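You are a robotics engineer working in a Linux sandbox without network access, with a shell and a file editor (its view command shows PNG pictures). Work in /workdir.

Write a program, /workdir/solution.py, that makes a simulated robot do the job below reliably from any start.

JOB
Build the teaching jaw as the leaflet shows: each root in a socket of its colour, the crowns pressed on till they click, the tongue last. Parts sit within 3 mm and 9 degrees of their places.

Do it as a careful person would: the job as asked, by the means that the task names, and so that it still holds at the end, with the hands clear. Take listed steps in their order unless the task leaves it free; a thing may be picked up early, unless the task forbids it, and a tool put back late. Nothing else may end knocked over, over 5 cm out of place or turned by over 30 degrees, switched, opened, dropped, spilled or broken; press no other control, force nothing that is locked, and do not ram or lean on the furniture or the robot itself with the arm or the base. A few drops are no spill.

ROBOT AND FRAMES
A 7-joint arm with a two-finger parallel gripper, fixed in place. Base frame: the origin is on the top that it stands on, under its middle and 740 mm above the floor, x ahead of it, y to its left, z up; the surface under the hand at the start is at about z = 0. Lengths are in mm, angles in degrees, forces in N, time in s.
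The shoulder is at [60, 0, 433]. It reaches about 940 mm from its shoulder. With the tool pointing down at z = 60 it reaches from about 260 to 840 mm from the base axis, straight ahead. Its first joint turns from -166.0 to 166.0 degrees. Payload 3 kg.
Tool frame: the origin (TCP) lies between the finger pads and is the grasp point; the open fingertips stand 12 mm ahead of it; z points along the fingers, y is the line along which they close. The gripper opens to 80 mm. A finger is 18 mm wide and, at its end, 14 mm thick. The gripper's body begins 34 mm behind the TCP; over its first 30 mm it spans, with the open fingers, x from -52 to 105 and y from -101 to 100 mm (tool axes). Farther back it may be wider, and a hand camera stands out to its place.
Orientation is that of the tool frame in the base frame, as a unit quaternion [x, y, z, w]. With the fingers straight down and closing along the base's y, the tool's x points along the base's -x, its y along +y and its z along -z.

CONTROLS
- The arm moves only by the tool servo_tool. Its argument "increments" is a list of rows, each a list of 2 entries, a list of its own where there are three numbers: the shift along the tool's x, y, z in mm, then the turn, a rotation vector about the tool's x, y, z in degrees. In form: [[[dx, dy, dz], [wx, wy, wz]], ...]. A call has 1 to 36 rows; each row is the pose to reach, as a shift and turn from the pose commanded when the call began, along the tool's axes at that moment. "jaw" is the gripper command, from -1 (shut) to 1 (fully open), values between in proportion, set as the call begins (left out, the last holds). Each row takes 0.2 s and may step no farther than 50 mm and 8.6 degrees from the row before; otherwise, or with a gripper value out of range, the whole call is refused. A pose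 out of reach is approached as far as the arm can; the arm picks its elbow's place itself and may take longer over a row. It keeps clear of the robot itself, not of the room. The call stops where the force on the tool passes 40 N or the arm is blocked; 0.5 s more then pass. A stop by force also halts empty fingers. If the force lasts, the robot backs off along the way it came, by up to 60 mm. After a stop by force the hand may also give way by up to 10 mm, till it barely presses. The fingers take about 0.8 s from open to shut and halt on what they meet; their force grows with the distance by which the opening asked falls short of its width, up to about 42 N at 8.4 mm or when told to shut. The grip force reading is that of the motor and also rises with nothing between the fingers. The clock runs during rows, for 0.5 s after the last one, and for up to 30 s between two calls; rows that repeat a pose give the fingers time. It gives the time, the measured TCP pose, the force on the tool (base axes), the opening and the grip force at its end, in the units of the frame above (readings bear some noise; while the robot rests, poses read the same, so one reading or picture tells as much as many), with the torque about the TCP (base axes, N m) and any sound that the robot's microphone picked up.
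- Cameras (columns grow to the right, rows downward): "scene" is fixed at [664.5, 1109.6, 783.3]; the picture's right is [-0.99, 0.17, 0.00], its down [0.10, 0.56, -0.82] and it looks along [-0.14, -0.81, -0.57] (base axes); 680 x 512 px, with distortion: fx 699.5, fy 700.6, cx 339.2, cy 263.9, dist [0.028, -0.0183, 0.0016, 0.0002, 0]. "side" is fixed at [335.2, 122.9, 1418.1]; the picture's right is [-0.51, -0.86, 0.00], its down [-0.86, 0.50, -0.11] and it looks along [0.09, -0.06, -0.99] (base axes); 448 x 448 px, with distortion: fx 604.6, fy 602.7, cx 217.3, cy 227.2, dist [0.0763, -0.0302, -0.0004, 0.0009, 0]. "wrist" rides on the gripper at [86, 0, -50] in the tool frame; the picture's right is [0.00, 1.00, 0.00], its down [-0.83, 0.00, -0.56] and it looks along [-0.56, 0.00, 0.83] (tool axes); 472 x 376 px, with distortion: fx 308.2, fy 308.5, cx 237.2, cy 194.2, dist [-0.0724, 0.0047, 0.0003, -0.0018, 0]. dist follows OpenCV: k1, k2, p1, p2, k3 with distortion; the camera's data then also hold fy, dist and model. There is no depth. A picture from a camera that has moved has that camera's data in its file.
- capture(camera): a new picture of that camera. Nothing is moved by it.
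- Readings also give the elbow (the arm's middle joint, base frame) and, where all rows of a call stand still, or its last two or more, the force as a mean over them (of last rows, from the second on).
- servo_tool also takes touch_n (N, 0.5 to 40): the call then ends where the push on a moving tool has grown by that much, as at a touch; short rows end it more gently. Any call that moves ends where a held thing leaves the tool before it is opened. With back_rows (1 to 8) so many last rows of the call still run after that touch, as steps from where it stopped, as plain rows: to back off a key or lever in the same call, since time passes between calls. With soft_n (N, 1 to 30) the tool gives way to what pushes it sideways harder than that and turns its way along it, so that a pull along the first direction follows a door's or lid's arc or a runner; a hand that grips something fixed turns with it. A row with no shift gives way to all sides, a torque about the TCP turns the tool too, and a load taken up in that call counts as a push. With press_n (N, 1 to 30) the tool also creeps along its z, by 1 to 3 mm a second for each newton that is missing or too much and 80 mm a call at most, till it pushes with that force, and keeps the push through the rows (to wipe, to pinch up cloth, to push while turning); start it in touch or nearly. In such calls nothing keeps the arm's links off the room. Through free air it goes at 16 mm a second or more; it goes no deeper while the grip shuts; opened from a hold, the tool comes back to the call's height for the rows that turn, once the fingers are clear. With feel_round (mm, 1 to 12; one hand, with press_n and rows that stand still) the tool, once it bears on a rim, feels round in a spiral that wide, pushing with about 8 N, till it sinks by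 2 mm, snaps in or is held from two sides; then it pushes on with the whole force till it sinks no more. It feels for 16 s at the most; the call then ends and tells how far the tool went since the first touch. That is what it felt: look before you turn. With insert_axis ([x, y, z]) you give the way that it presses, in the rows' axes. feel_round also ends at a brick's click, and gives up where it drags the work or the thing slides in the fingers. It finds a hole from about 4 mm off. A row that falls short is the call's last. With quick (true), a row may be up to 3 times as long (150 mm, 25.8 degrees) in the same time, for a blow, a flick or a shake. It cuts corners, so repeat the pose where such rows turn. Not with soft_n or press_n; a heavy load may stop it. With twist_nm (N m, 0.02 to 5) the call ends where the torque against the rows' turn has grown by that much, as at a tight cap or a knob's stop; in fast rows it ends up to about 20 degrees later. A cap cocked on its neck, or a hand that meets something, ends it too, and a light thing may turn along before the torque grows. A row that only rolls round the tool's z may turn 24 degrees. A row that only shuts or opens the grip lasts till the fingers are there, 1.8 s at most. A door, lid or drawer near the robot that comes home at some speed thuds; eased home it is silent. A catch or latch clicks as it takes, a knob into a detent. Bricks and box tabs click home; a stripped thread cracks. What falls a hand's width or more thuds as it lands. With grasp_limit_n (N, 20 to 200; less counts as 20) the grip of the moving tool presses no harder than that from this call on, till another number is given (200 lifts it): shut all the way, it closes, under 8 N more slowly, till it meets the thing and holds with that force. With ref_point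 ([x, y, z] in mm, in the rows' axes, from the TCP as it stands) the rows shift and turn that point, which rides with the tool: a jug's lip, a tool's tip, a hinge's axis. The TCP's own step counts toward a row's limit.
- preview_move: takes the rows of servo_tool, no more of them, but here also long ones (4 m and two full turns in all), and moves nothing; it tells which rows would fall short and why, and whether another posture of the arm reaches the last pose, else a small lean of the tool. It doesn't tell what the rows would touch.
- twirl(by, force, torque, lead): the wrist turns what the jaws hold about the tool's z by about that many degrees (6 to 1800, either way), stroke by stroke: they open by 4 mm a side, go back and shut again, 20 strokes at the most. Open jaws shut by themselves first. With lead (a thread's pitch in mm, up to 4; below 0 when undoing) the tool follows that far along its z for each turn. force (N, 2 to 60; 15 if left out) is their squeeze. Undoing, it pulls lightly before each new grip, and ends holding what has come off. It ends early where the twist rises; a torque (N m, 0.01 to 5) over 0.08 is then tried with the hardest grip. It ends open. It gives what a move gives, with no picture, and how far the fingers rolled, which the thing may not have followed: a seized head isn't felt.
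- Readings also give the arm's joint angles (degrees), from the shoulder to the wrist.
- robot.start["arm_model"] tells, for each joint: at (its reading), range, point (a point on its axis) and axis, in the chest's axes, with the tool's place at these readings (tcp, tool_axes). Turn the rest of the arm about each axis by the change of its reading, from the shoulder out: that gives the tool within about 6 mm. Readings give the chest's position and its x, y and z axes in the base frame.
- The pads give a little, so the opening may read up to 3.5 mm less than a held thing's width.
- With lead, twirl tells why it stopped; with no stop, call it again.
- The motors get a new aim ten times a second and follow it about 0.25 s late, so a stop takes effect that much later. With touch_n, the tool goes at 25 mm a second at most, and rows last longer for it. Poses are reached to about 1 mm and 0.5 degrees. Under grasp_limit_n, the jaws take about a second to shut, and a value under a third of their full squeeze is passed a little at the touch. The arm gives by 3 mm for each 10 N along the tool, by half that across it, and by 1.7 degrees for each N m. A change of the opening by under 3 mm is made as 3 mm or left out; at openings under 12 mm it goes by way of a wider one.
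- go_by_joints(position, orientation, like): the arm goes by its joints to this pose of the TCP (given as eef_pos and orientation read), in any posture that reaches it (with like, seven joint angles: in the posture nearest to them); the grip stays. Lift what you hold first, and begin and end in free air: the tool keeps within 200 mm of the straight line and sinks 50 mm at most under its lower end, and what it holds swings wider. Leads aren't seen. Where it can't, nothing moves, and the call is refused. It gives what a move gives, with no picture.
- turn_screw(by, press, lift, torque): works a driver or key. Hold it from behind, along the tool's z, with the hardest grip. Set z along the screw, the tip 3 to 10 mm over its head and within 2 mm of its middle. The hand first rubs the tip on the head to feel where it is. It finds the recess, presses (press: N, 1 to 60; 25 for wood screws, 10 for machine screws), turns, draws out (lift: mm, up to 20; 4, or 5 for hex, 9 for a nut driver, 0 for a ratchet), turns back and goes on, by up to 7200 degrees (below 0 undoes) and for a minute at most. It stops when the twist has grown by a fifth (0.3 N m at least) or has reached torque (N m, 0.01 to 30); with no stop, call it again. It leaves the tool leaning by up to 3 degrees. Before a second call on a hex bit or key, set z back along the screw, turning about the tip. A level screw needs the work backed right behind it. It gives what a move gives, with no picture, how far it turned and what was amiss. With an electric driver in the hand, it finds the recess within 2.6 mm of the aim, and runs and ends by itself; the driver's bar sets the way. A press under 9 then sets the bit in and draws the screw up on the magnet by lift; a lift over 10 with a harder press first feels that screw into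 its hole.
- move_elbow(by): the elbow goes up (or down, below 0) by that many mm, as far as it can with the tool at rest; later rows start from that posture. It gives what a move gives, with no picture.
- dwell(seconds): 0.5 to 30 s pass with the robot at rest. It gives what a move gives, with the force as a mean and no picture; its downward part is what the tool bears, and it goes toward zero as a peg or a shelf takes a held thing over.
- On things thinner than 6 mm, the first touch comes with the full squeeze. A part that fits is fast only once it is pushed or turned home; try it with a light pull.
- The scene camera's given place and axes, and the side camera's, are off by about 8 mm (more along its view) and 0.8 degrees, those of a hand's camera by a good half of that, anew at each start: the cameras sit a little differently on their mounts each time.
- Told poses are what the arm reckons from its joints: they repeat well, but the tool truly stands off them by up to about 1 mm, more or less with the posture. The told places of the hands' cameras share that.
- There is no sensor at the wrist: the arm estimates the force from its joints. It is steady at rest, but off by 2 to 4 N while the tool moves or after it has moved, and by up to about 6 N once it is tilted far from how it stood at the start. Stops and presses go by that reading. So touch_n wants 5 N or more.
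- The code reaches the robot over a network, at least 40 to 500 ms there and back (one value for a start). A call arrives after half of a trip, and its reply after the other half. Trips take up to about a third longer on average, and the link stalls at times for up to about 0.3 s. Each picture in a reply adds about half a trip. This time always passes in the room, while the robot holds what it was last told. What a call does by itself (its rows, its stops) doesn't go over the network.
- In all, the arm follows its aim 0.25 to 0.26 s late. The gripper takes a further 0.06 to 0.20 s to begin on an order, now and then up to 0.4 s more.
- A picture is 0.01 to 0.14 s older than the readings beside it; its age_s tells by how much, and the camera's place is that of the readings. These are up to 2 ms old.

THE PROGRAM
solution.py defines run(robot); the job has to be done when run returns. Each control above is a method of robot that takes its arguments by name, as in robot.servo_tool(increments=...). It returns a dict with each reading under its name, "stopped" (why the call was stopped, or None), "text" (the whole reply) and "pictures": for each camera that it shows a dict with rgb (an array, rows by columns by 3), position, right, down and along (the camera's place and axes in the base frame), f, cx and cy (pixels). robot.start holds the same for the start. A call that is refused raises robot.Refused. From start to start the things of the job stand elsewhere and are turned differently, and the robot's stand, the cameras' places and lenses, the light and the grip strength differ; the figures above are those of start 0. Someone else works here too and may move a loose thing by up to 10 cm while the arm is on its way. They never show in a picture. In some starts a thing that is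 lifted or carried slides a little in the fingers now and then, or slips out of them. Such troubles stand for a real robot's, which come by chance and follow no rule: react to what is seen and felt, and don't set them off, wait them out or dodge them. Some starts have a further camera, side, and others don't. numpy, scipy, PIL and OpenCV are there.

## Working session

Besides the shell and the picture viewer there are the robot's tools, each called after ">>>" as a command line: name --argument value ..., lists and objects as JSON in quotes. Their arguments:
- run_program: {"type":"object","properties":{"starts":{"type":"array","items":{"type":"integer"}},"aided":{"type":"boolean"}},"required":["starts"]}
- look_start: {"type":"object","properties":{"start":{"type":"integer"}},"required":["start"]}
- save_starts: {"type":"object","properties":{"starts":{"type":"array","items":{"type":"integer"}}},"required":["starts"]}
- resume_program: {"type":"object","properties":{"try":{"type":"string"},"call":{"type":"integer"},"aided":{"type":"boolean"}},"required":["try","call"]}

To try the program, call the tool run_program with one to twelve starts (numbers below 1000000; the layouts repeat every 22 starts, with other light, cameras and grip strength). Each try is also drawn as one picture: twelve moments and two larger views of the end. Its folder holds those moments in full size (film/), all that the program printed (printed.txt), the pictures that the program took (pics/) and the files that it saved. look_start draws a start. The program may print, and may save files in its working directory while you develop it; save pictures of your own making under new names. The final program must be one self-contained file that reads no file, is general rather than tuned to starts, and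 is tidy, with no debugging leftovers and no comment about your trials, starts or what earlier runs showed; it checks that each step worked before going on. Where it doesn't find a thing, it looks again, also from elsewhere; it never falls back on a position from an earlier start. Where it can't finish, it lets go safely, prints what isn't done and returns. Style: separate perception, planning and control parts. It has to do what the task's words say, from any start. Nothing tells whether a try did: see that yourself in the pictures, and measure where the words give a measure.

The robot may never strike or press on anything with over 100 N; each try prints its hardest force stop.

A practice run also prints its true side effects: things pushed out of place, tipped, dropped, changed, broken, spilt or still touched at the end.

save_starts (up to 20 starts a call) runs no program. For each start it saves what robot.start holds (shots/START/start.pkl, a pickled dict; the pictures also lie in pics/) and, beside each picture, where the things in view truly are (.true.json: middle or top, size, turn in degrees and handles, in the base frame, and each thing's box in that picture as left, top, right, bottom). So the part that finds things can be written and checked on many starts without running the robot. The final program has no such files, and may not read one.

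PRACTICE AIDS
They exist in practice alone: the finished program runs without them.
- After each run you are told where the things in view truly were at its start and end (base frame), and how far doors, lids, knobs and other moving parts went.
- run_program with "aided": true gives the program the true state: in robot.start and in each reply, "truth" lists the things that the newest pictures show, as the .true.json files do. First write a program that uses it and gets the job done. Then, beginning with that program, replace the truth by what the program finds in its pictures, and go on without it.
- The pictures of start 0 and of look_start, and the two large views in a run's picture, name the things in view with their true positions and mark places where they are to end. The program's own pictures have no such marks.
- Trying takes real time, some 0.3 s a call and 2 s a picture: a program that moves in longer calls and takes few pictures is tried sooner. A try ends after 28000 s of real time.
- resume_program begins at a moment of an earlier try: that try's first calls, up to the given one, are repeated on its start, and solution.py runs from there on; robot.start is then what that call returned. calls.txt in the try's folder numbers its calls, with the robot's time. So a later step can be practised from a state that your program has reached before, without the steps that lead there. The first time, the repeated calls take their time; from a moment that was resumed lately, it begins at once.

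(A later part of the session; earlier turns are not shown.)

```bash
cd /workdir && cat src/23_parts.py src/24_scene.py
```

```text
# ======================================================================================
# Perception: finding the loose parts
# ======================================================================================

PART_COLOURS = sorted({colour for kind in KINDS for colour in kind.colours} - {"mirror"})
GREYISH = ("metal", "white")
# The parts' colours that tell against a backdrop; against any other they tell nothing.
TELLING = {"table": set(PART_COLOURS) - {"black"},
           "grey": set(PART_COLOURS) - {"black", *GREYISH},
           "pink": {"ivory"}}
CELL = 4
FAINT, CLEAR = 0.08, 0.3


def grey_tops(view, known):
    """Masks of the evenly lit tops of the trays and the jaw's plate, and of the trays' holes."""
    tops, holes = np.zeros((2, *view.usable.shape), np.uint8)
    for thing in known:
        if thing.shape in HOLES:
            plate = thing.shape.pieces[0]
            view.paint(tops, place(thing.pose, plate[plate[:, 2] > 0] * (0.95, 0.97, 1)), 1)
        if thing.shape is TRAY:
            for x, y, _ in HOLES[TRAY]:
                view.paint(holes, place(thing.pose, block([x - 14, x + 14], [y - 14, y + 14], [TRAY_HEIGHT])), 1)
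    return tops & view.usable > holes, holes > 0


def cues(view, known):
    """For each pixel: how much it looks like a loose part, and how high the known thing behind it reaches."""
    tones = view.raw - view.camera.cast
    like = {colour: likeness(tones, colour) for colour in {*PART_COLOURS, *TELLING}}
    backdrops = [*TELLING, None]
    backdrop, height = np.zeros(view.usable.shape, np.uint8), np.zeros(view.usable.shape, np.float32)
    for thing in known:
        for colour, piece in zip(thing.shape.colours, thing.shape.pieces):
            corners = place(thing.pose, piece)
            mask = np.zeros_like(backdrop)
            view.paint(mask, corners, backdrops.index(colour if colour in TELLING else None))
            backdrop = np.maximum(backdrop, mask)
            height = np.maximum(height, (mask > 0) * np.float32(corners[:, 2].max()))
    backdrop = cv2.dilate(backdrop, np.ones((3, 3)))
    odd = np.zeros_like(height)
    for number, (colour, telling) in enumerate(TELLING.items()):
        here = np.max([like[its] for its in telling], 0) * (1 - like[colour]) * (1 - like["table"])
        odd[backdrop == number] = here[backdrop == number]
    tops, holes = grey_tops(view, known)
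    tops &= backdrop == backdrops.index("grey")
    if tops.sum() > 200:
        darker = np.median(tones[tops, 0]) - tones[tops, 0]
        odd[tops] = np.maximum(odd[tops], ((darker - 0.2) / 0.15).clip(0, 1) * (1 - like["table"][tops]))
    height[like["table"] > 0.6] = 0
    return np.dstack([odd * view.usable, np.where(view.usable & ~holes, height, 1e4)])


class Evidence:
    """Cells above the table, with how well the views agree that a loose part fills them."""

    def __init__(self, views, known, table, low, high):
        self.views, self.maps = views, [cues(view, known) for view in views]
        self.cells = lattice(*(np.arange(a, b, CELL, dtype=float) for a, b in zip(low, high)), np.arange(2, 68, CELL))
        inside = table.margin(self.cells[:, :, 0]) > 15
        self.filled = np.zeros(self.cells.shape[:3], np.float32)
        coarse = self.agreement(self.cells[::2, ::2, ::2])
        likely = ndimage.maximum_filter(coarse, 3).repeat(2, 0).repeat(2, 1).repeat(2, 2) > 0.3
        likely = likely[tuple(map(slice, self.filled.shape))] & inside[..., None]
        self.filled[likely] = self.agreement(self.cells[likely])
        for thing in known:
            self.explain(thing, 1)

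    def weights(self, points):
        """Yields each view with the points' pixels, how odd these look and how much they say."""
        for view, image in zip(self.views, self.maps):
            pixels = view.project(points)
            odd, height = np.moveaxis(sample(image, pixels), -1, 0)
            yield view, pixels, odd, np.where(points[..., 2] > height, sample(view.usable, pixels), odd)

    def agreement(self, points):
        votes = total = 0
        for _, _, odd, weight in self.weights(points):
            votes, total = votes + odd * weight, total + weight * (2 - odd)
        return votes / (total + 1)

    def colours(self, points):
        """For each of the parts' colours, how often it shows at the points."""
        votes, total = np.zeros((len(PART_COLOURS), len(points))), 0.5
        for view, pixels, odd, weight in self.weights(points):
            tones = view.tones(pixels)
            votes += [weight * likeness(tones, colour) * (odd if colour in GREYISH else 1) for colour in PART_COLOURS]
            total = total + weight
        return dict(zip(PART_COLOURS, votes / total))

    def explain(self, thing, margin):
        filled = self.filled > 0.1
        self.filled[filled] *= depth(self.cells[filled], thing) > margin

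    def clear(self, cells):
        self.filled[tuple(np.round((cells - self.cells[0, 0, 0]) / CELL).astype(int).T)] = 0

    def take_lump(self):
        """The cells and weights of the strongest lump that is left, or None."""
        strength = ndimage.uniform_filter(self.filled * (self.filled > 0.3), 3) * (self.filled > 0.3)
        peak = np.unravel_index(strength.argmax(), strength.shape)
        if strength[peak] < 0.12:
            return None
        box = tuple(slice(max(0, k - 25), k + 26) for k in peak)
        labels, _ = ndimage.label(self.filled[box] > 0.3, np.ones((3, 3, 3)))
        lump = labels == labels[tuple(k - part.start for k, part in zip(peak, box))]
        return self.cells[box][lump], self.filled[box][lump]


def depth(points, thing):
    """How far outside the thing the points lie, below zero inside."""
    along = place(inverse(thing.pose), points) @ FACETS.T
    return np.min([(along - bounds).max(-1) for bounds in thing.shape.bounds], 0)


@functools.cache
def stuffing(kind):
    """Points that fill a kind's shape, by colour."""
    points = (kind.middle + block(*[np.arange(-half + 1, half, kind.radius / 7) for half in kind.half]))
    inside = np.array([(points @ FACETS.T < bounds).all(1) for bounds in kind.bounds])
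    return {colour: points[inside[np.array(kind.colours) == colour].any(0)]
            for colour in set(kind.colours) - {"mirror"}}


def resting_height(spot, known):
    """Where a part's foot stands at this spot: in a hole or socket, on a tray or the jaw's plate, or on the table."""
    for thing in known:
        if thing.shape in HOLES and depth(np.r_[spot[:2], 5], thing) < 0:
            holes = place(thing.pose, HOLES[thing.shape])
            misses = np.linalg.norm((holes - spot)[:, :2], axis=1)
            return holes[misses.argmin()] if misses.min() < 9 else np.r_[spot[:2], thing.shape.pieces[0][:, 2].max()]
    return np.r_[spot[:2], 0]


TUMBLES = np.array([flat(0, 0, 0, heading) @ pose(turn=(0, tilt, 0)) @ flat(0, 0, 0, roll)
                    for tilt, count in ((25, 6), (55, 10), (88, 16), (180, 1))
                    for heading in np.arange(count) * 360 / count for roll in range(0, 360, 90)])


def guesses(cells, weights, evidence, known, kinds):
    """Likely kinds and poses for a lump: (upright ones, tumbled ones)."""
    low = cells.min(0) - 3 * CELL
    box = lattice(*(np.arange(a, b, CELL) for a, b in zip(low, cells.max(0) + 3.5 * CELL)))
    colours = {colour: share.reshape(box.shape[:3]) for colour, share in evidence.colours(box.reshape(-1, 3)).items()}
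    centre = np.average(cells, 0, weights)
    for reach in (40, 25):
        nearness = np.exp(-(np.linalg.norm(cells - centre, axis=1) / reach) ** 2)
        centre = np.average(cells, 0, weights * nearness + 1e-9)

    def rate(kind, poses):
        shares = []
        for colour, points in stuffing(kind).items():
            at = (points @ poses[:, :3, :3].transpose(0, 2, 1) + poses[:, None, :3, 3] - low) / CELL
            shares.append(ndimage.map_coordinates(colours[colour], np.moveaxis(at, -1, 0), order=1).mean(1))
        return np.prod(shares, 0) ** (1 / len(shares))

    upright, tumbled = [], []
    spots = [resting_height(centre + shift, known) for shift in block(*[np.arange(-12, 13, 4)] * 2, [0])]
    for kind in kinds:
        if min(colours[colour].max() for colour in stuffing(kind)) < 0.1:
            continue
        yaws = np.arange(0, 360 if kind.keyed else 180, 45)
        poses = np.array([pose(spot) for spot in spots]) @ np.array([flat(0, 0, 0, yaw) for yaw in yaws])[:, None]
        poses = poses.reshape(-1, 4, 4)
        rates = rate(kind, poses).reshape(len(yaws), -1)
        upright += [(rates.max(), Thing(kind, poses[k * len(spots) + row.argmax()])) for k, row in enumerate(rates)]
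        poses = pose(centre) @ TUMBLES @ pose(-kind.middle)
        poses[:, 2, 3] -= np.minimum(0, (kind.corners @ poses[:, 2, :3].T + poses[:, 2, 3]).min(0))
        for step in (8, 4, 2):
            shifts = np.vstack([np.zeros(3), step * np.eye(3), -step * np.eye(3)])
            tries = np.repeat(poses[:, None], len(shifts), 1)
            tries[..., :3, 3] += shifts
            rates = rate(kind, tries.reshape(-1, 4, 4)).reshape(len(poses), -1)
            best = np.argsort(-rates.max(1))[:step * 4]
            poses, rates = tries[best, rates[best].argmax(1)], rates[best].max(1)
        tumbled += [(value, Thing(kind, T)) for value, T in zip(rates, poses)]
    top = max((value for value, _ in upright + tumbled), default=0)
    return [[thing for value, thing in group if value > max(share * top, 0.05)]
            for group, share in ((upright, 0.25), (tumbled, 0.45))]


def rests(thing, known):
    """Whether the thing is borne by the table, a tray or the jaw, and sinks into nothing else."""
    corners = np.vstack([place(thing.pose, thing.shape.corners), thing.middle])
    lowest = corners[:, 2].min()
    if lowest < -4 or any(depth(corners, other).min() < -4 for other in known if other.shape not in HOLES):
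        return False
    return lowest < 5 or any(depth(corners - 4 * UP, other).min() < 0 for other in known if other.shape in HOLES)


def stood(thing, known):
    """The thing set upright where it is."""
    return Thing(thing.shape, flat(*resting_height(thing.middle, known), yaw_of(thing.pose)))


def nearest_views(views, spot, known):
    views = [view for view in views if view.sees(spot) and not hidden(view.eye, spot[None], known)[0]]
    return sorted(views, key=lambda view: np.linalg.norm(view.eye - spot))[:7]


def around(spot, things, reach=200):
    return [thing for thing in things if np.linalg.norm(thing.middle - spot) < thing.shape.radius + reach]


def contest(upright, tumbled, views, known, merit):
    """Fits the guesses, with a preference for upright ones. Gives the best fit of each likely kind, best first."""
    def refine(things, slack):
        rough = sorted(((merit(found), found) for found in (fit(thing, views, [3, 2], slack, known) for thing in things)),
                       key=lambda result: -result[0])
        firsts = {found.thing.shape: found for value, found in rough[::-1] if value > 0.4 * rough[0][0]}
        chosen = {*firsts.values(), *(found for _, found in rough[:4])}
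        return [fit(found.thing, views, [2, 1.5, 1, 1], slack, known) for found in chosen]

    free = refine(tumbled, FREE)
    upright = upright + [stood(found.thing, known) for found in free if tilt_of(found.thing.pose) < 12]
    results = [(merit(found), found) for found in refine(upright, UPRIGHT)]
    results += [(0.85 * merit(found), found) for found in free if tilt_of(found.thing.pose) > 6]
    results = sorted((result for result in results if result[1].score > FAINT and rests(result[1].thing, known)),
                     key=lambda result: -result[0])
    best = {}
    for value, found in results:
        if value > 0.5 * results[0][0]:
            best.setdefault(found.thing.shape, found)
    return list(best.values())


def identify(cells, weights, evidence, known, kinds):
    """The fits that explain a lump."""
    centre = np.average(cells, 0, weights)
    return contest(*guesses(cells, weights, evidence, known, kinds), nearest_views(evidence.views, centre, known),
                   around(centre, known),
                   lambda found: found.score * (0.25 + np.average(depth(cells, found.thing) < CELL, weights=weights)))


def confirm(part, views, known):
    """The part fitted anew about where it was, however it may be turned: one fit or none."""
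    turns = [pose(turn=(0, 0, yaw)) for yaw in range(0, 360 if part.shape.keyed else 180, 30)]
    upright = [Thing(part.shape, stood(part, known).pose @ turn) for turn in turns]
    tumbled = [Thing(part.shape, part.pose @ turn) for turn in (turns if tilt_of(part.pose) > 1 else turns[:1])]
    return contest(upright, tumbled, views, around(part.middle, known), lambda found: found.score)


def overlap(a, b):
    return min(depth(a.middle, b), depth(b.middle, a)) < 3


def find_parts(views, known, table, low, high, kinds, expected=()):
    """What stands within a rectangle of the table: for each spot, the fits of the kinds that it may be."""
    fits = [found for part in expected
            for found in confirm(part, views, known + [other for other in expected if not overlap(part, other)])]
    parts = [found.thing for found in fits if found.score > CLEAR]
    evidence = Evidence(views, known, table, low, high)
    for part in parts:
        evidence.explain(part, 10)
    while (lump := evidence.take_lump()) is not None:
        rivals = identify(*lump, evidence, known + parts, kinds)
        if rivals and (depth(lump[0], rivals[0].thing) < CELL).any():
            fits += rivals
            parts.append(rivals[0].thing)
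            evidence.explain(parts[-1], 10)
        else:
            evidence.clear(lump[0])
    spots = {}
    for found in sorted(fits, key=lambda found: -found.score):
        first = next((thing for thing in spots if overlap(thing, found.thing)), found.thing)
        spots.setdefault(first, {}).setdefault(found.thing.shape, found)
    return list(spots.values())



# ======================================================================================
# Perception: what is known of the table, and of the part in the fingers
# ======================================================================================

class Scene:
    def __init__(self):
        self.stand = Thing(STAND, np.eye(4))
        self.jaw = self.table = None
        self.jaw_support = 0.0
        self.fixtures = []
        self.sightings = []
        self.suspects = []
        self.filled = set()

    def seat(self, kind, number):
        return self.jaw.pose @ kind.seats[number]

    def open_seats(self, kind):
        return [number for number in range(len(kind.seats)) if (kind, number) not in self.filled]

    def failures(self, part):
        """How often work on such a part at that spot has come to nothing."""
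        return sum(other.shape is part.shape and np.linalg.norm(other.middle - part.middle) < 15
                   for other in self.suspects)

    def worth(self, found):
        return found.score * 0.6 ** self.failures(found.thing)

    @property
    def believed(self):
        """The fits that best account for the parts still to be fitted, one at most for each sighting."""
        needed = [kind for kind in KINDS for _ in self.open_seats(kind)]
        worths = np.zeros((len(self.sightings), len(needed)))
        for row, rivals in zip(worths, self.sightings):
            for kind, found in rivals.items():
                row[[kind is other for other in needed]] = self.worth(found)
        return [self.sightings[row][needed[column]] for row, column in zip(*linear_sum_assignment(-worths))
                if worths[row, column] > 0]

    def loose(self, kind):
        return [part for part in self.parts if part.shape is kind]

    def lacks(self, kind):
        """Whether a part of this kind is missing or in doubt."""
        sure = [found for found in self.believed if found.thing.shape is kind and self.worth(found) > FAINT]
        return len(sure) < len(self.open_seats(kind))

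    def seated(self, but=None):
        return [Thing(kind, self.seat(kind, number)) for kind, number in self.filled - {but}]

    @property
    def standing(self):
        return [self.stand, *filter(None, [self.jaw]), *self.fixtures, *self.seated()]

    @property
    def parts(self):
        return [found.thing for found in self.believed]

    @property
    def things(self):
        return self.standing + self.parts

    def things_but(self, thing):
        return [other for other in self.things if other is not thing]

    @property
    def wanted(self):
        return [kind for kind in KINDS if self.open_seats(kind)]

    def expect(self, part):
        self.sightings.append({part.shape: Fit(part, 1, 1, 100)})

    def forget(self, part):
        self.sightings = [rivals for rivals in self.sightings
                          if not any(overlap(found.thing, part) for found in rivals.values())]

    def find_jaw(self, views, calibrate=False):
        """Finds the jaw, where it was or anywhere else in the views; tells whether it did."""
        def fitted(jaw, calibrate=False):
            seated = [Thing(kind, jaw.pose @ kind.seats[number]) for kind, number in self.filled]
            return fit_jaw(jaw, views, [self.stand, *self.fixtures, *seated, *self.parts], calibrate)

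        fits = [fitted(guess) for guess in (self.jaw, spot_jaw(views)) if guess]
        best = fits and fitted(max(fits, key=lambda found: found.score).thing, calibrate)
        if not best or best.score < FAINT:
            return False
        self.jaw, self.jaw_support = best.thing, best.support
        return True

    def sight_jaw(self, view, held):
        """The jaw's pose as one view shows it, which takes up small errors of the arm; None if it seems moved."""
        found = fit_jaw(self.jaw, [view], self.things_but(self.jaw) + [held], slack=(4, 4, 0.01, 0.01, 0.01, 1))
        below = place(inverse(self.jaw.pose), held.middle)
        shift = np.linalg.norm(place(found.thing.pose, below) - held.middle)
        print("   jaw", f"{found.support:.2f}/{self.jaw_support:.2f} n{found.count} shift {shift:.1f}")  # DEV
        if found.count < 40:
            return self.jaw.pose
        return found.thing.pose if shift < 2.5 and found.support > 0.7 * self.jaw_support else None

    def seating(self, kind, number, views):
        """The part that shows at a seat, or None, and whether it is home."""
        seat = self.seat(kind, number)
        others = [self.jaw, *self.fixtures, *self.seated((kind, number))]
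        fits = [fit(Thing(kind, seat @ flat(0, 0, rise, 0)), views, [2, 1.5, 1], (0.7, 0.7, 3, 2, 2, 2), others)
                for rise in (0, 5, 10, 15, 20)]
        best = max(fits, key=lambda found: found.score * (1.2 if found is fits[0] else 1))
        proud = best.thing.pose[2, 3] - seat[2, 3]
        print("   seating", kind.name, number, f"{best.support:.2f} {best.paint:.2f} n{best.count} proud {proud:.1f}", turn_of(inverse(seat) @ best.thing.pose).round(1))  # DEV
        if best.support < 0.7 * self.jaw_support or best.paint < 0.3:
            return None, False
        return best.thing, abs(proud) < 2.2

    def find_fixtures(self, views):
        self.table, self.fixtures = Table(views), []
        for shape in (LEAFLET, TRAY, TRAY, GLOVE_BOX, JAR):
            self.fixtures += filter(None, [find_fixture(shape, views, self.standing, self.table)])

    def find_all_parts(self, views):
        corners = place(self.jaw.pose, block([-560, 560], [-400, 400], [0]))[:, :2]
        self.sightings = find_parts(views, self.standing, self.table, corners.min(0), corners.max(0), self.wanted)

    def unmoved(self, views, centre, reach):
        """Whether the jaw and the trays about a spot stand as they did."""
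        for thing in around(centre, [self.jaw] + [thing for thing in self.fixtures if thing.shape is TRAY], reach):
            again = fit(thing, views, [2, 1.5, 1], others=self.things_but(thing))
            print("   unmoved", thing.shape.name, f"{again.support:.2f} n{again.count}", np.round(difference(again.thing.pose, thing.pose), 1))  # DEV
            if again.count > 150 and (again.support < 0.2 or difference(again.thing.pose, thing.pose)[0] > 5):
                return False
        return True

    def update(self, views, centre, reach):
        """Takes in close views of a square of the table."""
        def in_sight(part):
            return (np.abs(part.middle - centre)[:2].max() < reach
                    and len(nearest_views(views, part.middle, self.standing)) > 1)

        stale = [rivals for rivals in self.sightings if any(in_sight(found.thing) for found in rivals.values())]
        expected = [found.thing for rivals in stale for found in rivals.values() if found.thing.shape in self.wanted]
        self.sightings = [rivals for rivals in self.sightings if rivals not in stale]
        self.sightings += find_parts(views, self.things, self.table, centre[:2] - reach, centre[:2] + reach,
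                                     self.wanted, expected)


def held_in(view, part, doubt):
    """How a part that was taken like this sits in the fingers; only in doubt may it have slid or swung far."""
    closing = view.tool[:3, 1]
    across = unit(np.cross(closing, UP))
    axes = np.c_[across, closing, np.cross(across, closing)]

    def best(starts, slack):
        return max((fit(start, [view], [2.5, 1.5, 1, 0.7], slack, axes=axes) for start in starts),
                   key=lambda found: found.score)

    def moved(part, slide, turn):
        grip = pose(view.tool[:3, 3])
        return Thing(part.shape, grip @ pose(-slide * UP, turn) @ inverse(grip) @ part.pose)

    side = part.pose[:3, np.abs(closing @ part.pose[:3, :2]).argmax()]
    squaring = np.degrees(np.cross(side, closing) * np.sign(side @ closing))
    starts = [part] + [moved(part, 0, share * squaring) for share in (0.5, 1) if np.linalg.norm(squaring) > 4]
    found = best(starts, (0.4, 0.4, 1, 1, 0.7, 1.5))
    tell = lambda f: f"{f.score:.2f} {((f.thing.pose - part.pose)[:3, 3] @ axes).round(1)} {(turn_of(f.thing.pose @ inverse(part.pose)) @ axes).round(1)}"  # DEV
    print("   hold", tell(found))  # DEV
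    if doubt:
        loose = best([moved(found.thing, slide, pitch * closing) for slide in (-3, 0, 4) for pitch in (-6, 0, 6)],
                     (0.6, 0.4, 2, 1.5, 2, 2))
        print("   loose", tell(loose))  # DEV
        if loose.score > max(0.2, 1.1 * found.score):
            found = loose
    return found.thing if found.score > FAINT else part
```

```bash
cd /workdir && cat src/40_arm.py && sed -n 1,260p src/50_job.py
```

```text
# ======================================================================================
# Control
# ======================================================================================

SQUEEZE = 36
GIVE = 0.3  # mm by which the arm gives for each newton along the tool


class Arm:
    def __init__(self, robot):
        self.robot = robot
        self.cameras = {name: Camera(picture) for name, picture in robot.start["pictures"].items()}
        self.clicked = False
        self.read(robot.start)

    def read(self, reply, target=None):
        """Takes in the readings. Rows count from the commanded pose, which lies between target and reading."""
        self.pose = pose(reply["eef_pos"])
        self.pose[:3, :3] = Rotation.from_quat(reply["orientation"]).as_matrix()
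        self.joints, self.gap = np.array(reply["joint angles"]), reply["finger_gap"]
        self.force, self.stopped = reply["ft_force"], reply.get("stopped")
        self.clicked |= any(sound in (reply.get("heard") or "") for sound in ("snap", "click"))
        self.commanded = self.pose
        if target is not None and not self.stopped and np.all(np.less(difference(self.pose, target), (2, 1))):
            self.commanded = between(self.pose, target, 0.6)

    def swing(self, target, posture):
        self.read(self.robot.go_by_joints(position=target[:3, 3].tolist(), like=np.asarray(posture).tolist(),
                                          orientation=Rotation.from_matrix(target[:3, :3]).as_quat().tolist()), target)

    def rows(self, target, speed, hold=1):
        distance, angle = difference(self.commanded, target)
        count = int(min(35 - hold, max(distance / (0.2 * speed), angle / 6)) + 1)
        steps = [inverse(self.commanded) @ between(self.commanded, target, min(1, k / count))
                 for k in range(1, count + hold + 1)]
        return [[step[:3, 3].tolist(), turn_of(step).tolist()] for step in steps]

    def move(self, target, speed=120, hold=1, **options):
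        """Goes along a straight line and tells whether it got there."""
        self.read(self.robot.servo_tool(increments=self.rows(target, speed, hold), **options), target)
        return difference(self.pose, target)[0] < 2

    def feel(self, target, speed=25):
        """Goes slowly along a straight line, as far as nothing resists."""
        return self.move(target, speed, touch_n=12)

    def stay(self, rows, **options):
        self.read(self.robot.servo_tool(increments=[[[0, 0, 0], [0, 0, 0]]] * rows, **options), self.commanded)

    def open(self, width):
        self.stay(1, jaw=float(np.clip(width / 40 - 1, -1, 1)))

    def open_exactly(self, width):
        """The fingers don't make small changes, so these go by way of a wider opening."""
        if 0.5 < abs(width - self.gap) < 3.5:
            self.open(width + 8)
        self.open(width)

    def shut(self):
        self.stay(2, jaw=-1, grasp_limit_n=SQUEEZE)

    def tighten(self):
        self.stay(1, jaw=-1, grasp_limit_n=200)

    def bearing(self, force):
        """The options that make a call push straight down with that force."""
        return dict(press_n=force, insert_axis=(-self.pose[2, :3]).tolist())

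    def ease_off(self):
        if not self.stopped:
            self.commanded = shifted(self.pose, -GIVE * max(self.force[2], 0) * UP)
            self.move(self.pose, 25)

    def press(self, force, rows=5, **options):
        self.stay(rows, **self.bearing(force), **options)
        self.ease_off()

    def wipe(self, way, force):
        """Goes sideways while it pushes down."""
        self.stay(3, **self.bearing(force))
        self.move(shifted(self.commanded, way), 25, **self.bearing(force))
        self.ease_off()

    def press_till_click(self):
        """Presses harder and harder, and tells whether a click has been heard."""
        for force in (18, 24, 30, 30):
            if not self.clicked:
                self.press(force)
        return self.clicked

    def look(self, name="wrist"):
        picture = self.robot.capture(camera=name)["pictures"][name]
        return View(self.cameras[name], picture, *((self.pose, self.gap) if name == "wrist" else ()))


# ======================================================================================
# The job
# ======================================================================================

# Before the table has been seen, the hand keeps high; after that, above anything that a part could be.
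UNSEEN = Thing(Shape("unseen things", [(None, block([170, 1300], [-1000, 1100], [0, 270])),
                                       (None, block([-300, 1300], [240, 1100], [0, 270])),
                                       (None, block([-300, 1300], [-1000, -150], [0, 270]))]), np.eye(4))
LOW_THINGS = Thing(Shape("low things", [(None, block([-300, 1300], [-1000, 1100], [0, 60]))]), np.eye(4))


class Setback(Exception):
    """A step didn't go as planned."""


class Job:
    def __init__(self, robot):
        self.arm = Arm(robot)
        self.planner = Planner(Kinematics(robot.start))
        self.scene = Scene()
        self.ceiling = UNSEEN
        self.held = self.as_taken = None
        self.way_out = []
        self.trail = []
        self.last_seen = None
        self.searched = []
        self.unclicked = set()
        self.doubtful = False

    # ---- getting about

    @property
    def obstacles(self):
        return self.scene.things + [self.ceiling]

    @property
    def in_hand(self):
        """The held part in the base frame; self.held has it in the tool's."""
        return Thing(self.held.shape, self.arm.pose @ self.held.pose)

    def hand(self):
        """The hand, and the part that it holds, as balls."""
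        balls = hand_balls(round(self.arm.gap))
        if self.held is None:
            return balls
        corners = place(self.held.pose, self.held.shape.corners[::5])
        return np.vstack([balls, np.c_[corners, np.ones(len(corners))]])

    def check_hold(self):
        if self.held is None:
            return
        if self.arm.stopped:
            self.arm.stay(2)
        if self.arm.gap < self.held.shape.half[:2].min() * 0.6:
            name, self.last_seen = self.held.shape.name, self.in_hand.middle * (1, 1, 0)
            self.held, self.searched = None, []
            raise Setback(f"the {name} slipped out of the fingers")

    def travel(self, tool, posture):
        """Swings the arm to a pose, around the obstacles; tells whether it got there."""
        arm, here = self.arm, Roadmap.START
        roads = Roadmap(self.planner, arm.joints, posture, self.trail, self.hand(), self.obstacles)
        for _ in range(12):
            if (there := roads.after(here)) is None:
                break
            target = tool if there == Roadmap.GOAL else self.planner.kinematics.forward(roads.stops[there])[0][0]
            try:
                arm.swing(target, roads.stops[there])
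            except arm.robot.Refused:
                if not roads.straight(here, there):
                    roads.close(here, there)
                    continue
                arm.move(target, 80)
            self.trail, here = [roads.stops[here], *self.trail[:4]], there
            stopped = arm.stopped or difference(arm.pose, target)[0] > 5
            self.check_hold()
            if stopped:
                print("   STOPPED", stopped)  # DEV
                return False
            if here == Roadmap.GOAL:
                return True
        print("   NO ROUTE", roads.stops[0], posture.round())  # DEV
        return False

    def enter(self, site, tool):
        """Goes down from a site's hover to the tool pose, as far as nothing resists."""
        entry, hover = self.way_out = site.way_out(tool)
        self.arm.move(hover, 60, 0)
        if np.linalg.norm((hover - entry)[:2, 3]) > 1 and not self.arm.feel(entry):
            return False
        return self.arm.feel(tool) or self.arm.feel(tool)

    def leave(self):
        """Goes back up the way the hand came down, or else straight up till it is clear of all low things."""
        arm = self.arm
        if self.way_out:
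            (entry, hover), self.way_out = self.way_out, []
            if (rise := entry[2, 3] - arm.pose[2, 3]) > 1:
                arm.move(shifted(arm.commanded, rise * UP), 50, 0)
                self.check_hold()
            arm.move(hover, 80)
        else:
            balls = carried(arm.pose, self.hand())
            if (rise := CARRY_HEIGHT - (balls[:, 2] - balls[:, 3]).min()) > 10:
                arm.move(shifted(arm.commanded, rise * UP), 80)
        self.check_hold()

    # ---- looking

    def tour(self, tools, spots, count):
        """Views of the spots from the most telling of these tool poses."""
        stops = list(self.planner.viewpoints(tools, spots, count, [], self.obstacles, self.scene.standing,
                                             self.arm.cameras["wrist"], self.arm.joints, self.hand()))
        views = []
        while stops:
            tool, posture = stops.pop(np.argmin([np.abs(q - self.arm.joints).max() for _, q in stops]))
            if self.travel(tool, posture):
                views.append(self.arm.look())
                if self.held is not None:
                    views[-1].cover(views[-1].usable, self.in_hand, 0)
        return views

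    def overview(self, centre):
        spots = place(centre, block(np.arange(-500, 501, 50), np.arange(-320, 331, 50), [20]))
        spots = spots[(np.linalg.norm(spots[:, :2], axis=1) < 1000) & (depth(spots + 65 * UP, self.scene.stand) > 0)]
        places = place(centre, block(np.arange(-520, 521, 130), np.arange(-390, 391, 130), [305]))
        return self.tour(np.array([downward(at, heading) for at in places for heading in range(0, 360, 45)]), spots, 20)

    def close_views(self, target, spots, distances, count):
        tools = [aimed(target, heading, pitch, distance) for heading in range(0, 360, 30)
                 for pitch in (15, 34, 50, 62) for distance in distances]
        return self.tour(np.array(tools), spots, count)

    def jaw_views(self, distance=235):
        jaw = self.scene.jaw.pose
        return self.close_views(place(jaw, (0, -10, 40)), place(jaw, [(x, y, 75) for x, y, _ in ARCH]), [distance], 6)

    def find_jaw(self):
        """Finds the jaw anew from close by, and gives the views of it."""
        scene = self.scene
        for distance in (235, 330, 235):
            before, views = scene.jaw.pose, self.jaw_views(distance)
            found = views and scene.find_jaw(views)
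            print("   find jaw", found, np.round(difference(before, scene.jaw.pose), 1), f"{scene.jaw_support:.2f}")  # DEV
            if found and (distance < 300 or difference(before, scene.jaw.pose)[0] < 5):
                return views
        raise Setback("the jaw isn't where it was")

    def survey(self):
        """Looks over the whole table. While the jaw is empty, it also serves to calibrate the hand's camera."""
        arm, scene = self.arm, self.scene
        if scene.jaw is None:
            wide = arm.look("scene")
            wide.camera.balance([wide])
            scene.jaw = spot_jaw([wide])
            arm.move(shifted(arm.pose, max(0, 310 - arm.pose[2, 3]) * UP))
        views = self.overview(scene.jaw.pose if scene.jaw else flat(470, 100, 0, 90))
        if not views:
            raise Setback("the arm finds no way over the table")
        arm.cameras["wrist"].balance(views)
        self.searched = []
        if not scene.find_jaw(views, not scene.filled):
            raise Setback("the jaw isn't to be seen")
        for view in views:
            view.settle()
        scene.find_fixtures(views)
        self.ceiling = LOW_THINGS
        close = self.jaw_views()
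        scene.find_jaw(views + close, not scene.filled)
        for view in views + close:
            view.settle()
        scene.find_jaw(close)
        scene.find_fixtures(views)
        scene.find_all_parts(views + close)
        print("survey", [(k.name, len(k.seats) - len(scene.loose(k))) for k in KINDS if scene.lacks(k)], [t.shape.name for t in scene.fixtures], f"{scene.jaw_support:.2f}")  # DEV

    def inspect(self, centre, reach, count):
        """Looks closely at a square of the table."""
        target = np.r_[centre[:2], max(20, centre[2])]
        spots = target + block(*[np.linspace(-reach, reach, 5) * 0.6] * 2, [-10, 15])
        views = self.close_views(target, spots, np.array([1, 1.25, 1.7]) * max(175, 2 * reach), count)
        if not self.scene.unmoved(views, centre, reach + 30):
            self.survey()
        if views:
            self.scene.update(views, centre, reach + 30)
        return views

    def look_about(self, spot, kinds):
        """Looks about the spot where a part was lost. It may even have dropped into its seat."""
        scene, views = self.scene, self.inspect(spot, 110, 4)
        print("   about", spot.round(), len(views), [len(scene.loose(kind)) for kind in kinds])  # DEV
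        for kind in filter(scene.lacks, kinds if depth(spot + 5 * UP, scene.jaw) < 20 else []):
            scene.filled |= {(kind, seat) for seat in scene.open_seats(kind) if scene.seating(kind, seat, views)[1]}
            if kind in CROWN_OF.values() and not scene.open_seats(kind):
                self.unclicked.add(kind)

    def search(self, kinds, lost):
        """Looks for missing parts: near where one was lost, on the trays, and then all over the table."""
        scene = self.scene
        tiles = place(scene.jaw.pose, block(np.arange(-480, 481, 160), np.arange(-320, 321, 160), [20]))
        tiles = [tile for tile in tiles if scene.table.margin(tile) > 0 and depth(tile + 65 * UP, scene.stand) > -40]
        tiles.sort(key=lambda tile: np.linalg.norm(tile - (scene.jaw.middle if lost is None else lost)))
        near = 0 if lost is None else 6
        for centre in tiles[:near] + [thing.middle for thing in scene.fixtures if thing.shape is TRAY] + tiles[near:]:
            if not any(map(scene.lacks, kinds)):
                return
            if all(np.linalg.norm(centre - done) > 30 for done in self.searched):
                self.searched.append(centre)
                self.inspect(centre, 110, 4)
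                print("   search", centre.round(), [len(scene.loose(kind)) for kind in kinds])  # DEV

    # ---- taking a part

    def transfers(self, part, without=None, leeway=0):
        return Transfers(self.planner, self.scene, part, self.arm.joints, without, leeway)

    def close_up(self, part):
        """Looks closely at a part, and gives it as it really stands, with the views."""
        views = self.inspect(part.middle, 40, 3)
        near = [other for other in self.scene.loose(part.shape) if np.linalg.norm(other.middle - part.middle) < 25]
        if not near:
            self.last_seen = part.middle
            raise Setback(f"the {part.shape.name} isn't where it was")
        return min(near, key=lambda other: np.linalg.norm(other.middle - part.middle)), views

    def make_room(self, part):
        """Puts aside a neighbour that leaves no way to take the part."""
        neighbours = [other for other in around(part.middle, self.scene.parts, 90) if other is not part]
        for other in sorted(neighbours, key=lambda other: np.linalg.norm(other.middle - part.middle))[:3]:
            if self.transfers(part, other).plan():
                other, views = self.close_up(other)
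                if plan := self.transfers(other).aside():
                    return self.carry(other, views, *plan)
        raise Setback(f"there is no way to take the {part.shape.name}")

    def drag(self, part, source, target):
        """Draws a part into the open with the tips of the shut fingers."""
        arm, way = self.arm, (target.rest - source.rest)[:3, 3]
        print("DRAG", part.shape.name, part.middle.round(), way.round(), tell_site(source, target))  # DEV
        self.planner.failed.append(source.tool)
        self.scene.suspects.append(part)
        arm.shut()
        if not self.travel(source.hover, source.posture):
            raise Setback(f"the arm finds no way to the {part.shape.name}")
        self.last_seen = part.middle + way / 2
        if self.enter(source, shifted(source.tool, 4 * UP)):
            arm.feel(shifted(source.tool, -6 * UP), 6)
            arm.wipe(way, 8)
            self.way_out = target.way_out(arm.pose) if not arm.stopped else self.way_out
        self.leave()
        arm.open(40)

    def pick(self, part, views, source):
        arm, scene, grasp, name = self.arm, self.scene, source.grasp, part.shape.name
        self.planner.failed.append(source.tool)
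        if not self.travel(source.hover, source.posture):
            raise Setback(f"the arm finds no way to the {name}")
        view, others = arm.look(), around(part.middle, scene.things_but(part))
```

```bash
cd /workdir && sed -n 261,500p src/50_job.py
```

```text
        still = fit(part, [view], [1.5, 1], (1, 1, 1, 1, 1, 2), others)
        again = fit(part, views + [view], [1, 1, 0.8], UPRIGHT if tilt_of(part.pose) < 1 else FREE, others)
        print("   hover", f"{still.support:.2f} {still.paint:.2f} {still.count}", np.round(difference(still.thing.pose, part.pose), 1), np.round(difference(again.thing.pose, part.pose), 1), f"{again.support:.2f} {again.paint:.2f}")  # DEV
        if still.count > 30 and still.support * still.paint < 0.3 * again.support * again.paint:
            self.last_seen = part.middle
            raise Setback(f"the {name} has been moved")
        arm.open_exactly(grasp.width + grasp.play)
        if not self.enter(source, again.thing.pose @ grasp.pose):
            raise Setback(f"the hand met something on its way down to the {name}")
        arm.shut()
        print("   grip", arm.gap, round(grasp.width, 1))  # DEV
        if not min(grasp.width, 2 * part.shape.half[:2].min()) * 0.75 - 2 < arm.gap < grasp.width + 3:
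            self.last_seen = part.middle
            raise Setback(f"the fingers didn't close on the {name}")
        self.planner.failed.pop()
        scene.forget(part)
        self.held = Thing(part.shape, inverse(grasp.pose))
        self.as_taken = self.held.pose
        self.leave()

    # ---- putting it where it belongs

    def line_up(self, target, doubt, jaw_sure):
        """Hovers over the target and gives the tool pose that puts the part there, or None if the plan is outdated."""
        arm, scene, rest = self.arm, self.scene, target.rest
        if not self.travel(target.hover, target.posture):
            self.planner.failed.append(target.tool)
            return None
        view = arm.look()
        part = held_in(view, Thing(self.held.shape, arm.pose @ self.as_taken), doubt)
        self.held.pose = inverse(arm.pose) @ part.pose
        if target.seat is not None:
            jaw = scene.sight_jaw(view, part)
            if jaw is None and not jaw_sure:
                self.find_jaw()
                return None
            if jaw is not None:
                rest = jaw @ inverse(scene.jaw.pose) @ rest
        tool = rest @ inverse(self.held.pose)
        return tool if np.less(difference(tool, target.tool), (5, 5)).all() else None

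    def lay(self, target, tool):
        """Lowers the part, feeling round if it catches on a rim; tells whether it is down."""
        arm, kind = self.arm, self.held.shape

        def short():
            print("   short", round(arm.pose[2, 3] - tool[2, 3], 1), (arm.pose - tool)[:2, 3].round(1), arm.force, arm.clicked, (arm.stopped or "")[:40])  # DEV
            return arm.pose[2, 3] - tool[2, 3]

        arm.clicked, drop, allowed = False, 0, 6
        if kind.rooted and target.seat is not None:
            drop = target.rest[2, 3] - ROOT_FOOT
            allowed = max(12 - drop, 3)
            self.enter(target, shifted(tool, UP))
        elif self.enter(target, shifted(tool, 4 * UP)):
            arm.feel(shifted(tool, -1.5 * UP), 6)
        self.check_hold()
        if target.seat is not None and drop < 1 and allowed < short() < 27:
            arm.press(12, feel_round=4)
            self.check_hold()
        return arm.clicked or short() < allowed

    def push_home(self):
        """Presses the held tongue or crown onto its peg; tells whether that is done."""
        arm = self.arm
        if self.held.shape is TONGUE:
            arm.press(22)
            return True
        if not arm.clicked:
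            arm.tighten()
        return arm.press_till_click()

    def press_from_above(self, crown):
        """Presses on a crown with the tips of the shut fingers; tells whether it clicked."""
        arm, hover = self.arm, self.arm.pose
        touch = shifted(hover, crown.middle + crown.shape.half[2] * UP - place(hover, (0, 0, FINGERTIP)))
        self.way_out = [hover, hover]
        arm.shut()
        arm.move(shifted(touch, 12 * UP), 50)
        arm.feel(touch, 10)
        clicked = arm.press_till_click()
        print("   THUMB", clicked, (arm.pose - touch)[:3, 3].round(1))  # DEV
        self.leave()
        arm.open(40)
        return clicked

    def release(self, target):
        """Presses home what needs it, lets go, and makes sure that a seated part sits right."""
        arm, scene, kind = self.arm, self.scene, self.held.shape
        pressed = target.seat is None or kind.rooted or self.push_home()
        self.check_hold()
        arm.open(arm.gap + target.grasp.play)
        self.held = None
        self.leave()
        if target.seat is None:
            part = Thing(kind, target.rest)
            scene.expect(stood(part, []) if tilt_of(part.pose) < 40 else part)
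            return
        scene.filled.add((kind, target.seat))
        self.unclicked.discard(kind)
        if not pressed and not self.press_from_above(Thing(kind, scene.seat(kind, target.seat))):
            self.unclicked.add(kind)
        self.doubtful |= not scene.seating(kind, target.seat, [arm.look()])[1] or kind in self.unclicked

    def deliver(self, target):
        """Takes the held part to the target. After a failure it plans anew, and in the end only puts the part down."""
        kind, to_seat, jams, jaw_sure = self.held.shape, target.seat is not None, 0, False
        for attempt in range(12):
            jaw = self.scene.jaw
            tool = self.line_up(target, jams > 0, jaw_sure)
            jaw_sure = self.scene.jaw is not jaw and difference(self.scene.jaw.pose, jaw.pose)[0] < 2.5
            if tool is not None:
                if self.lay(target, tool):
                    return self.release(target)
                print("JAM", kind.name)  # DEV
                self.leave()
                self.planner.failed.append(target.tool)
                jams += 1
                if kind.keyed and jams == 2 and target.seat is not None:
                    self.held.pose, self.as_taken = np.array([self.held.pose, self.as_taken]) @ flat(0, 0, 0, 180)
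            grasp = Grasp(inverse(self.held.pose), self.arm.gap + 1, target.grasp.play)
            target = self.transfers(self.in_hand).onward(grasp, to_seat and jams < 4 and attempt < 8)
            if target is None:
                break
            print("   replanned", tell_site(target))  # DEV
        raise Setback(f"there is no way to put the {kind.name} down")

    def carry(self, part, views, source, target):
        print(part.shape.name, part.middle.round(1), f"yaw {yaw_of(part.pose):.0f} tilt {tilt_of(part.pose):.0f}", tell_site(source, target))  # DEV
        self.pick(part, views, source)
        self.deliver(target)

    def let_go(self):
        """Frees the hand: what it holds is lowered till it is borne."""
        arm = self.arm
        if self.held is not None:
            part, self.held = self.in_hand, None
            self.way_out = self.way_out or [arm.pose, arm.pose]
            arm.feel(shifted(arm.pose, -place(part.pose, part.shape.corners)[:, 2].min() * UP))
            self.last_seen = part.middle * (1, 1, 0)
        arm.open(max(arm.gap + GRIP_PLAY, 20))
        self.leave()

    # ---- the steps

    def review(self):
        """Looks at the jaw from all round. A part that isn't home is put in again; an empty seat is open again."""
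        scene, self.doubtful = self.scene, False
        views = self.find_jaw()
        for kind in KINDS[::-1]:
            for seat in range(len(kind.seats)):
                if (kind, seat) not in scene.filled or (CROWN_OF.get(kind), 0) in scene.filled:
                    continue
                part, home = scene.seating(kind, seat, views)
                if home and kind not in self.unclicked:
                    continue
                print("NOT HOME", kind.name, seat)  # DEV
                scene.filled.remove((kind, seat))
                self.last_seen = scene.seat(kind, seat)[:3, 3]
                if part is not None and (plan := self.transfers(part).plan()):
                    self.carry(part, views, *plan)

    def move_on(self, part):
        """Takes a part to its seat, or else to where it can be taken better."""
        scene = self.scene
        part, views = self.close_up(part)
        hemmed_in = any(thing.shape in BYSTANDERS and depth(part.middle, thing) < 120 for thing in scene.fixtures)
        for leeway in (0, 4, 8) if hemmed_in else (0,):
            transfers = self.transfers(part, leeway=leeway)
            print("   leeway", leeway) if leeway else None  # DEV
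            if plan := transfers.plan():
                return self.carry(part, views, *plan)
            if scene.failures(part) < 2 and (plan := transfers.dragging()):
                return self.drag(part, *plan)
        self.make_room(part)

    def fit_one(self, kinds):
        """Moves one part of these kinds: tumbled ones first, and last those that have made trouble."""
        scene, lost, self.last_seen = self.scene, self.last_seen, None
        if lost is not None:
            self.look_about(lost, kinds)
        self.search(kinds, lost)
        if parts := [part for part in scene.parts if part.shape in kinds]:
            part = min(parts, key=lambda part: (scene.failures(part), tilt_of(part.pose) < 10,
                                                np.linalg.norm(part.middle - self.arm.pose[:3, 3])))
            if not self.attempt(self.move_on, part):
                scene.suspects.append(part)

    def attempt(self, action, *arguments):
        """Tells whether an action went through; after a setback the hand is freed."""
        try:
            action(*arguments)
            return True
        except (Setback, self.arm.robot.Refused) as setback:
            print("SETBACK", setback)  # DEV
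            self.let_go()
            return False

    def work(self, step):
        """Does one of the leaflet's steps, with tries to spare."""
        for _ in range(4 + sum(3 * len(self.scene.open_seats(kind)) for kind in step)):
            if kinds := [kind for kind in step if kind in self.scene.wanted]:
                self.attempt(self.fit_one, kinds)
                if self.doubtful:
                    self.attempt(self.review)

    def stage(self):
        """The first stage that isn't finished, or None."""
        return next((stage for stage in STAGES if set(sum(stage, [])) & set(self.scene.wanted)), None)

    def build(self):
        """Goes through the stages. One that is left unfinished is taken up again with a new look over the table."""
        setbacks, surveyed = 0, False
        while (stage := self.stage()) is not None and setbacks < 4:
            if not surveyed:
                self.attempt(self.survey)
            if self.scene.table is not None:
                for step in stage:
                    self.work(step)
                self.attempt(self.review)
            surveyed = self.stage() not in STAGES[:STAGES.index(stage) + 1]
            setbacks += not surveyed


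def run(robot):
    job = Job(robot)
    try:
        job.build()
    finally:
        job.let_go()
        for kind in job.scene.wanted:
            print(f"Not done: {len(job.scene.open_seats(kind))} x {kind.name} not fitted.")
        for kind in job.unclicked:
            print(f"Not done: the {kind.name} didn't click.")
```

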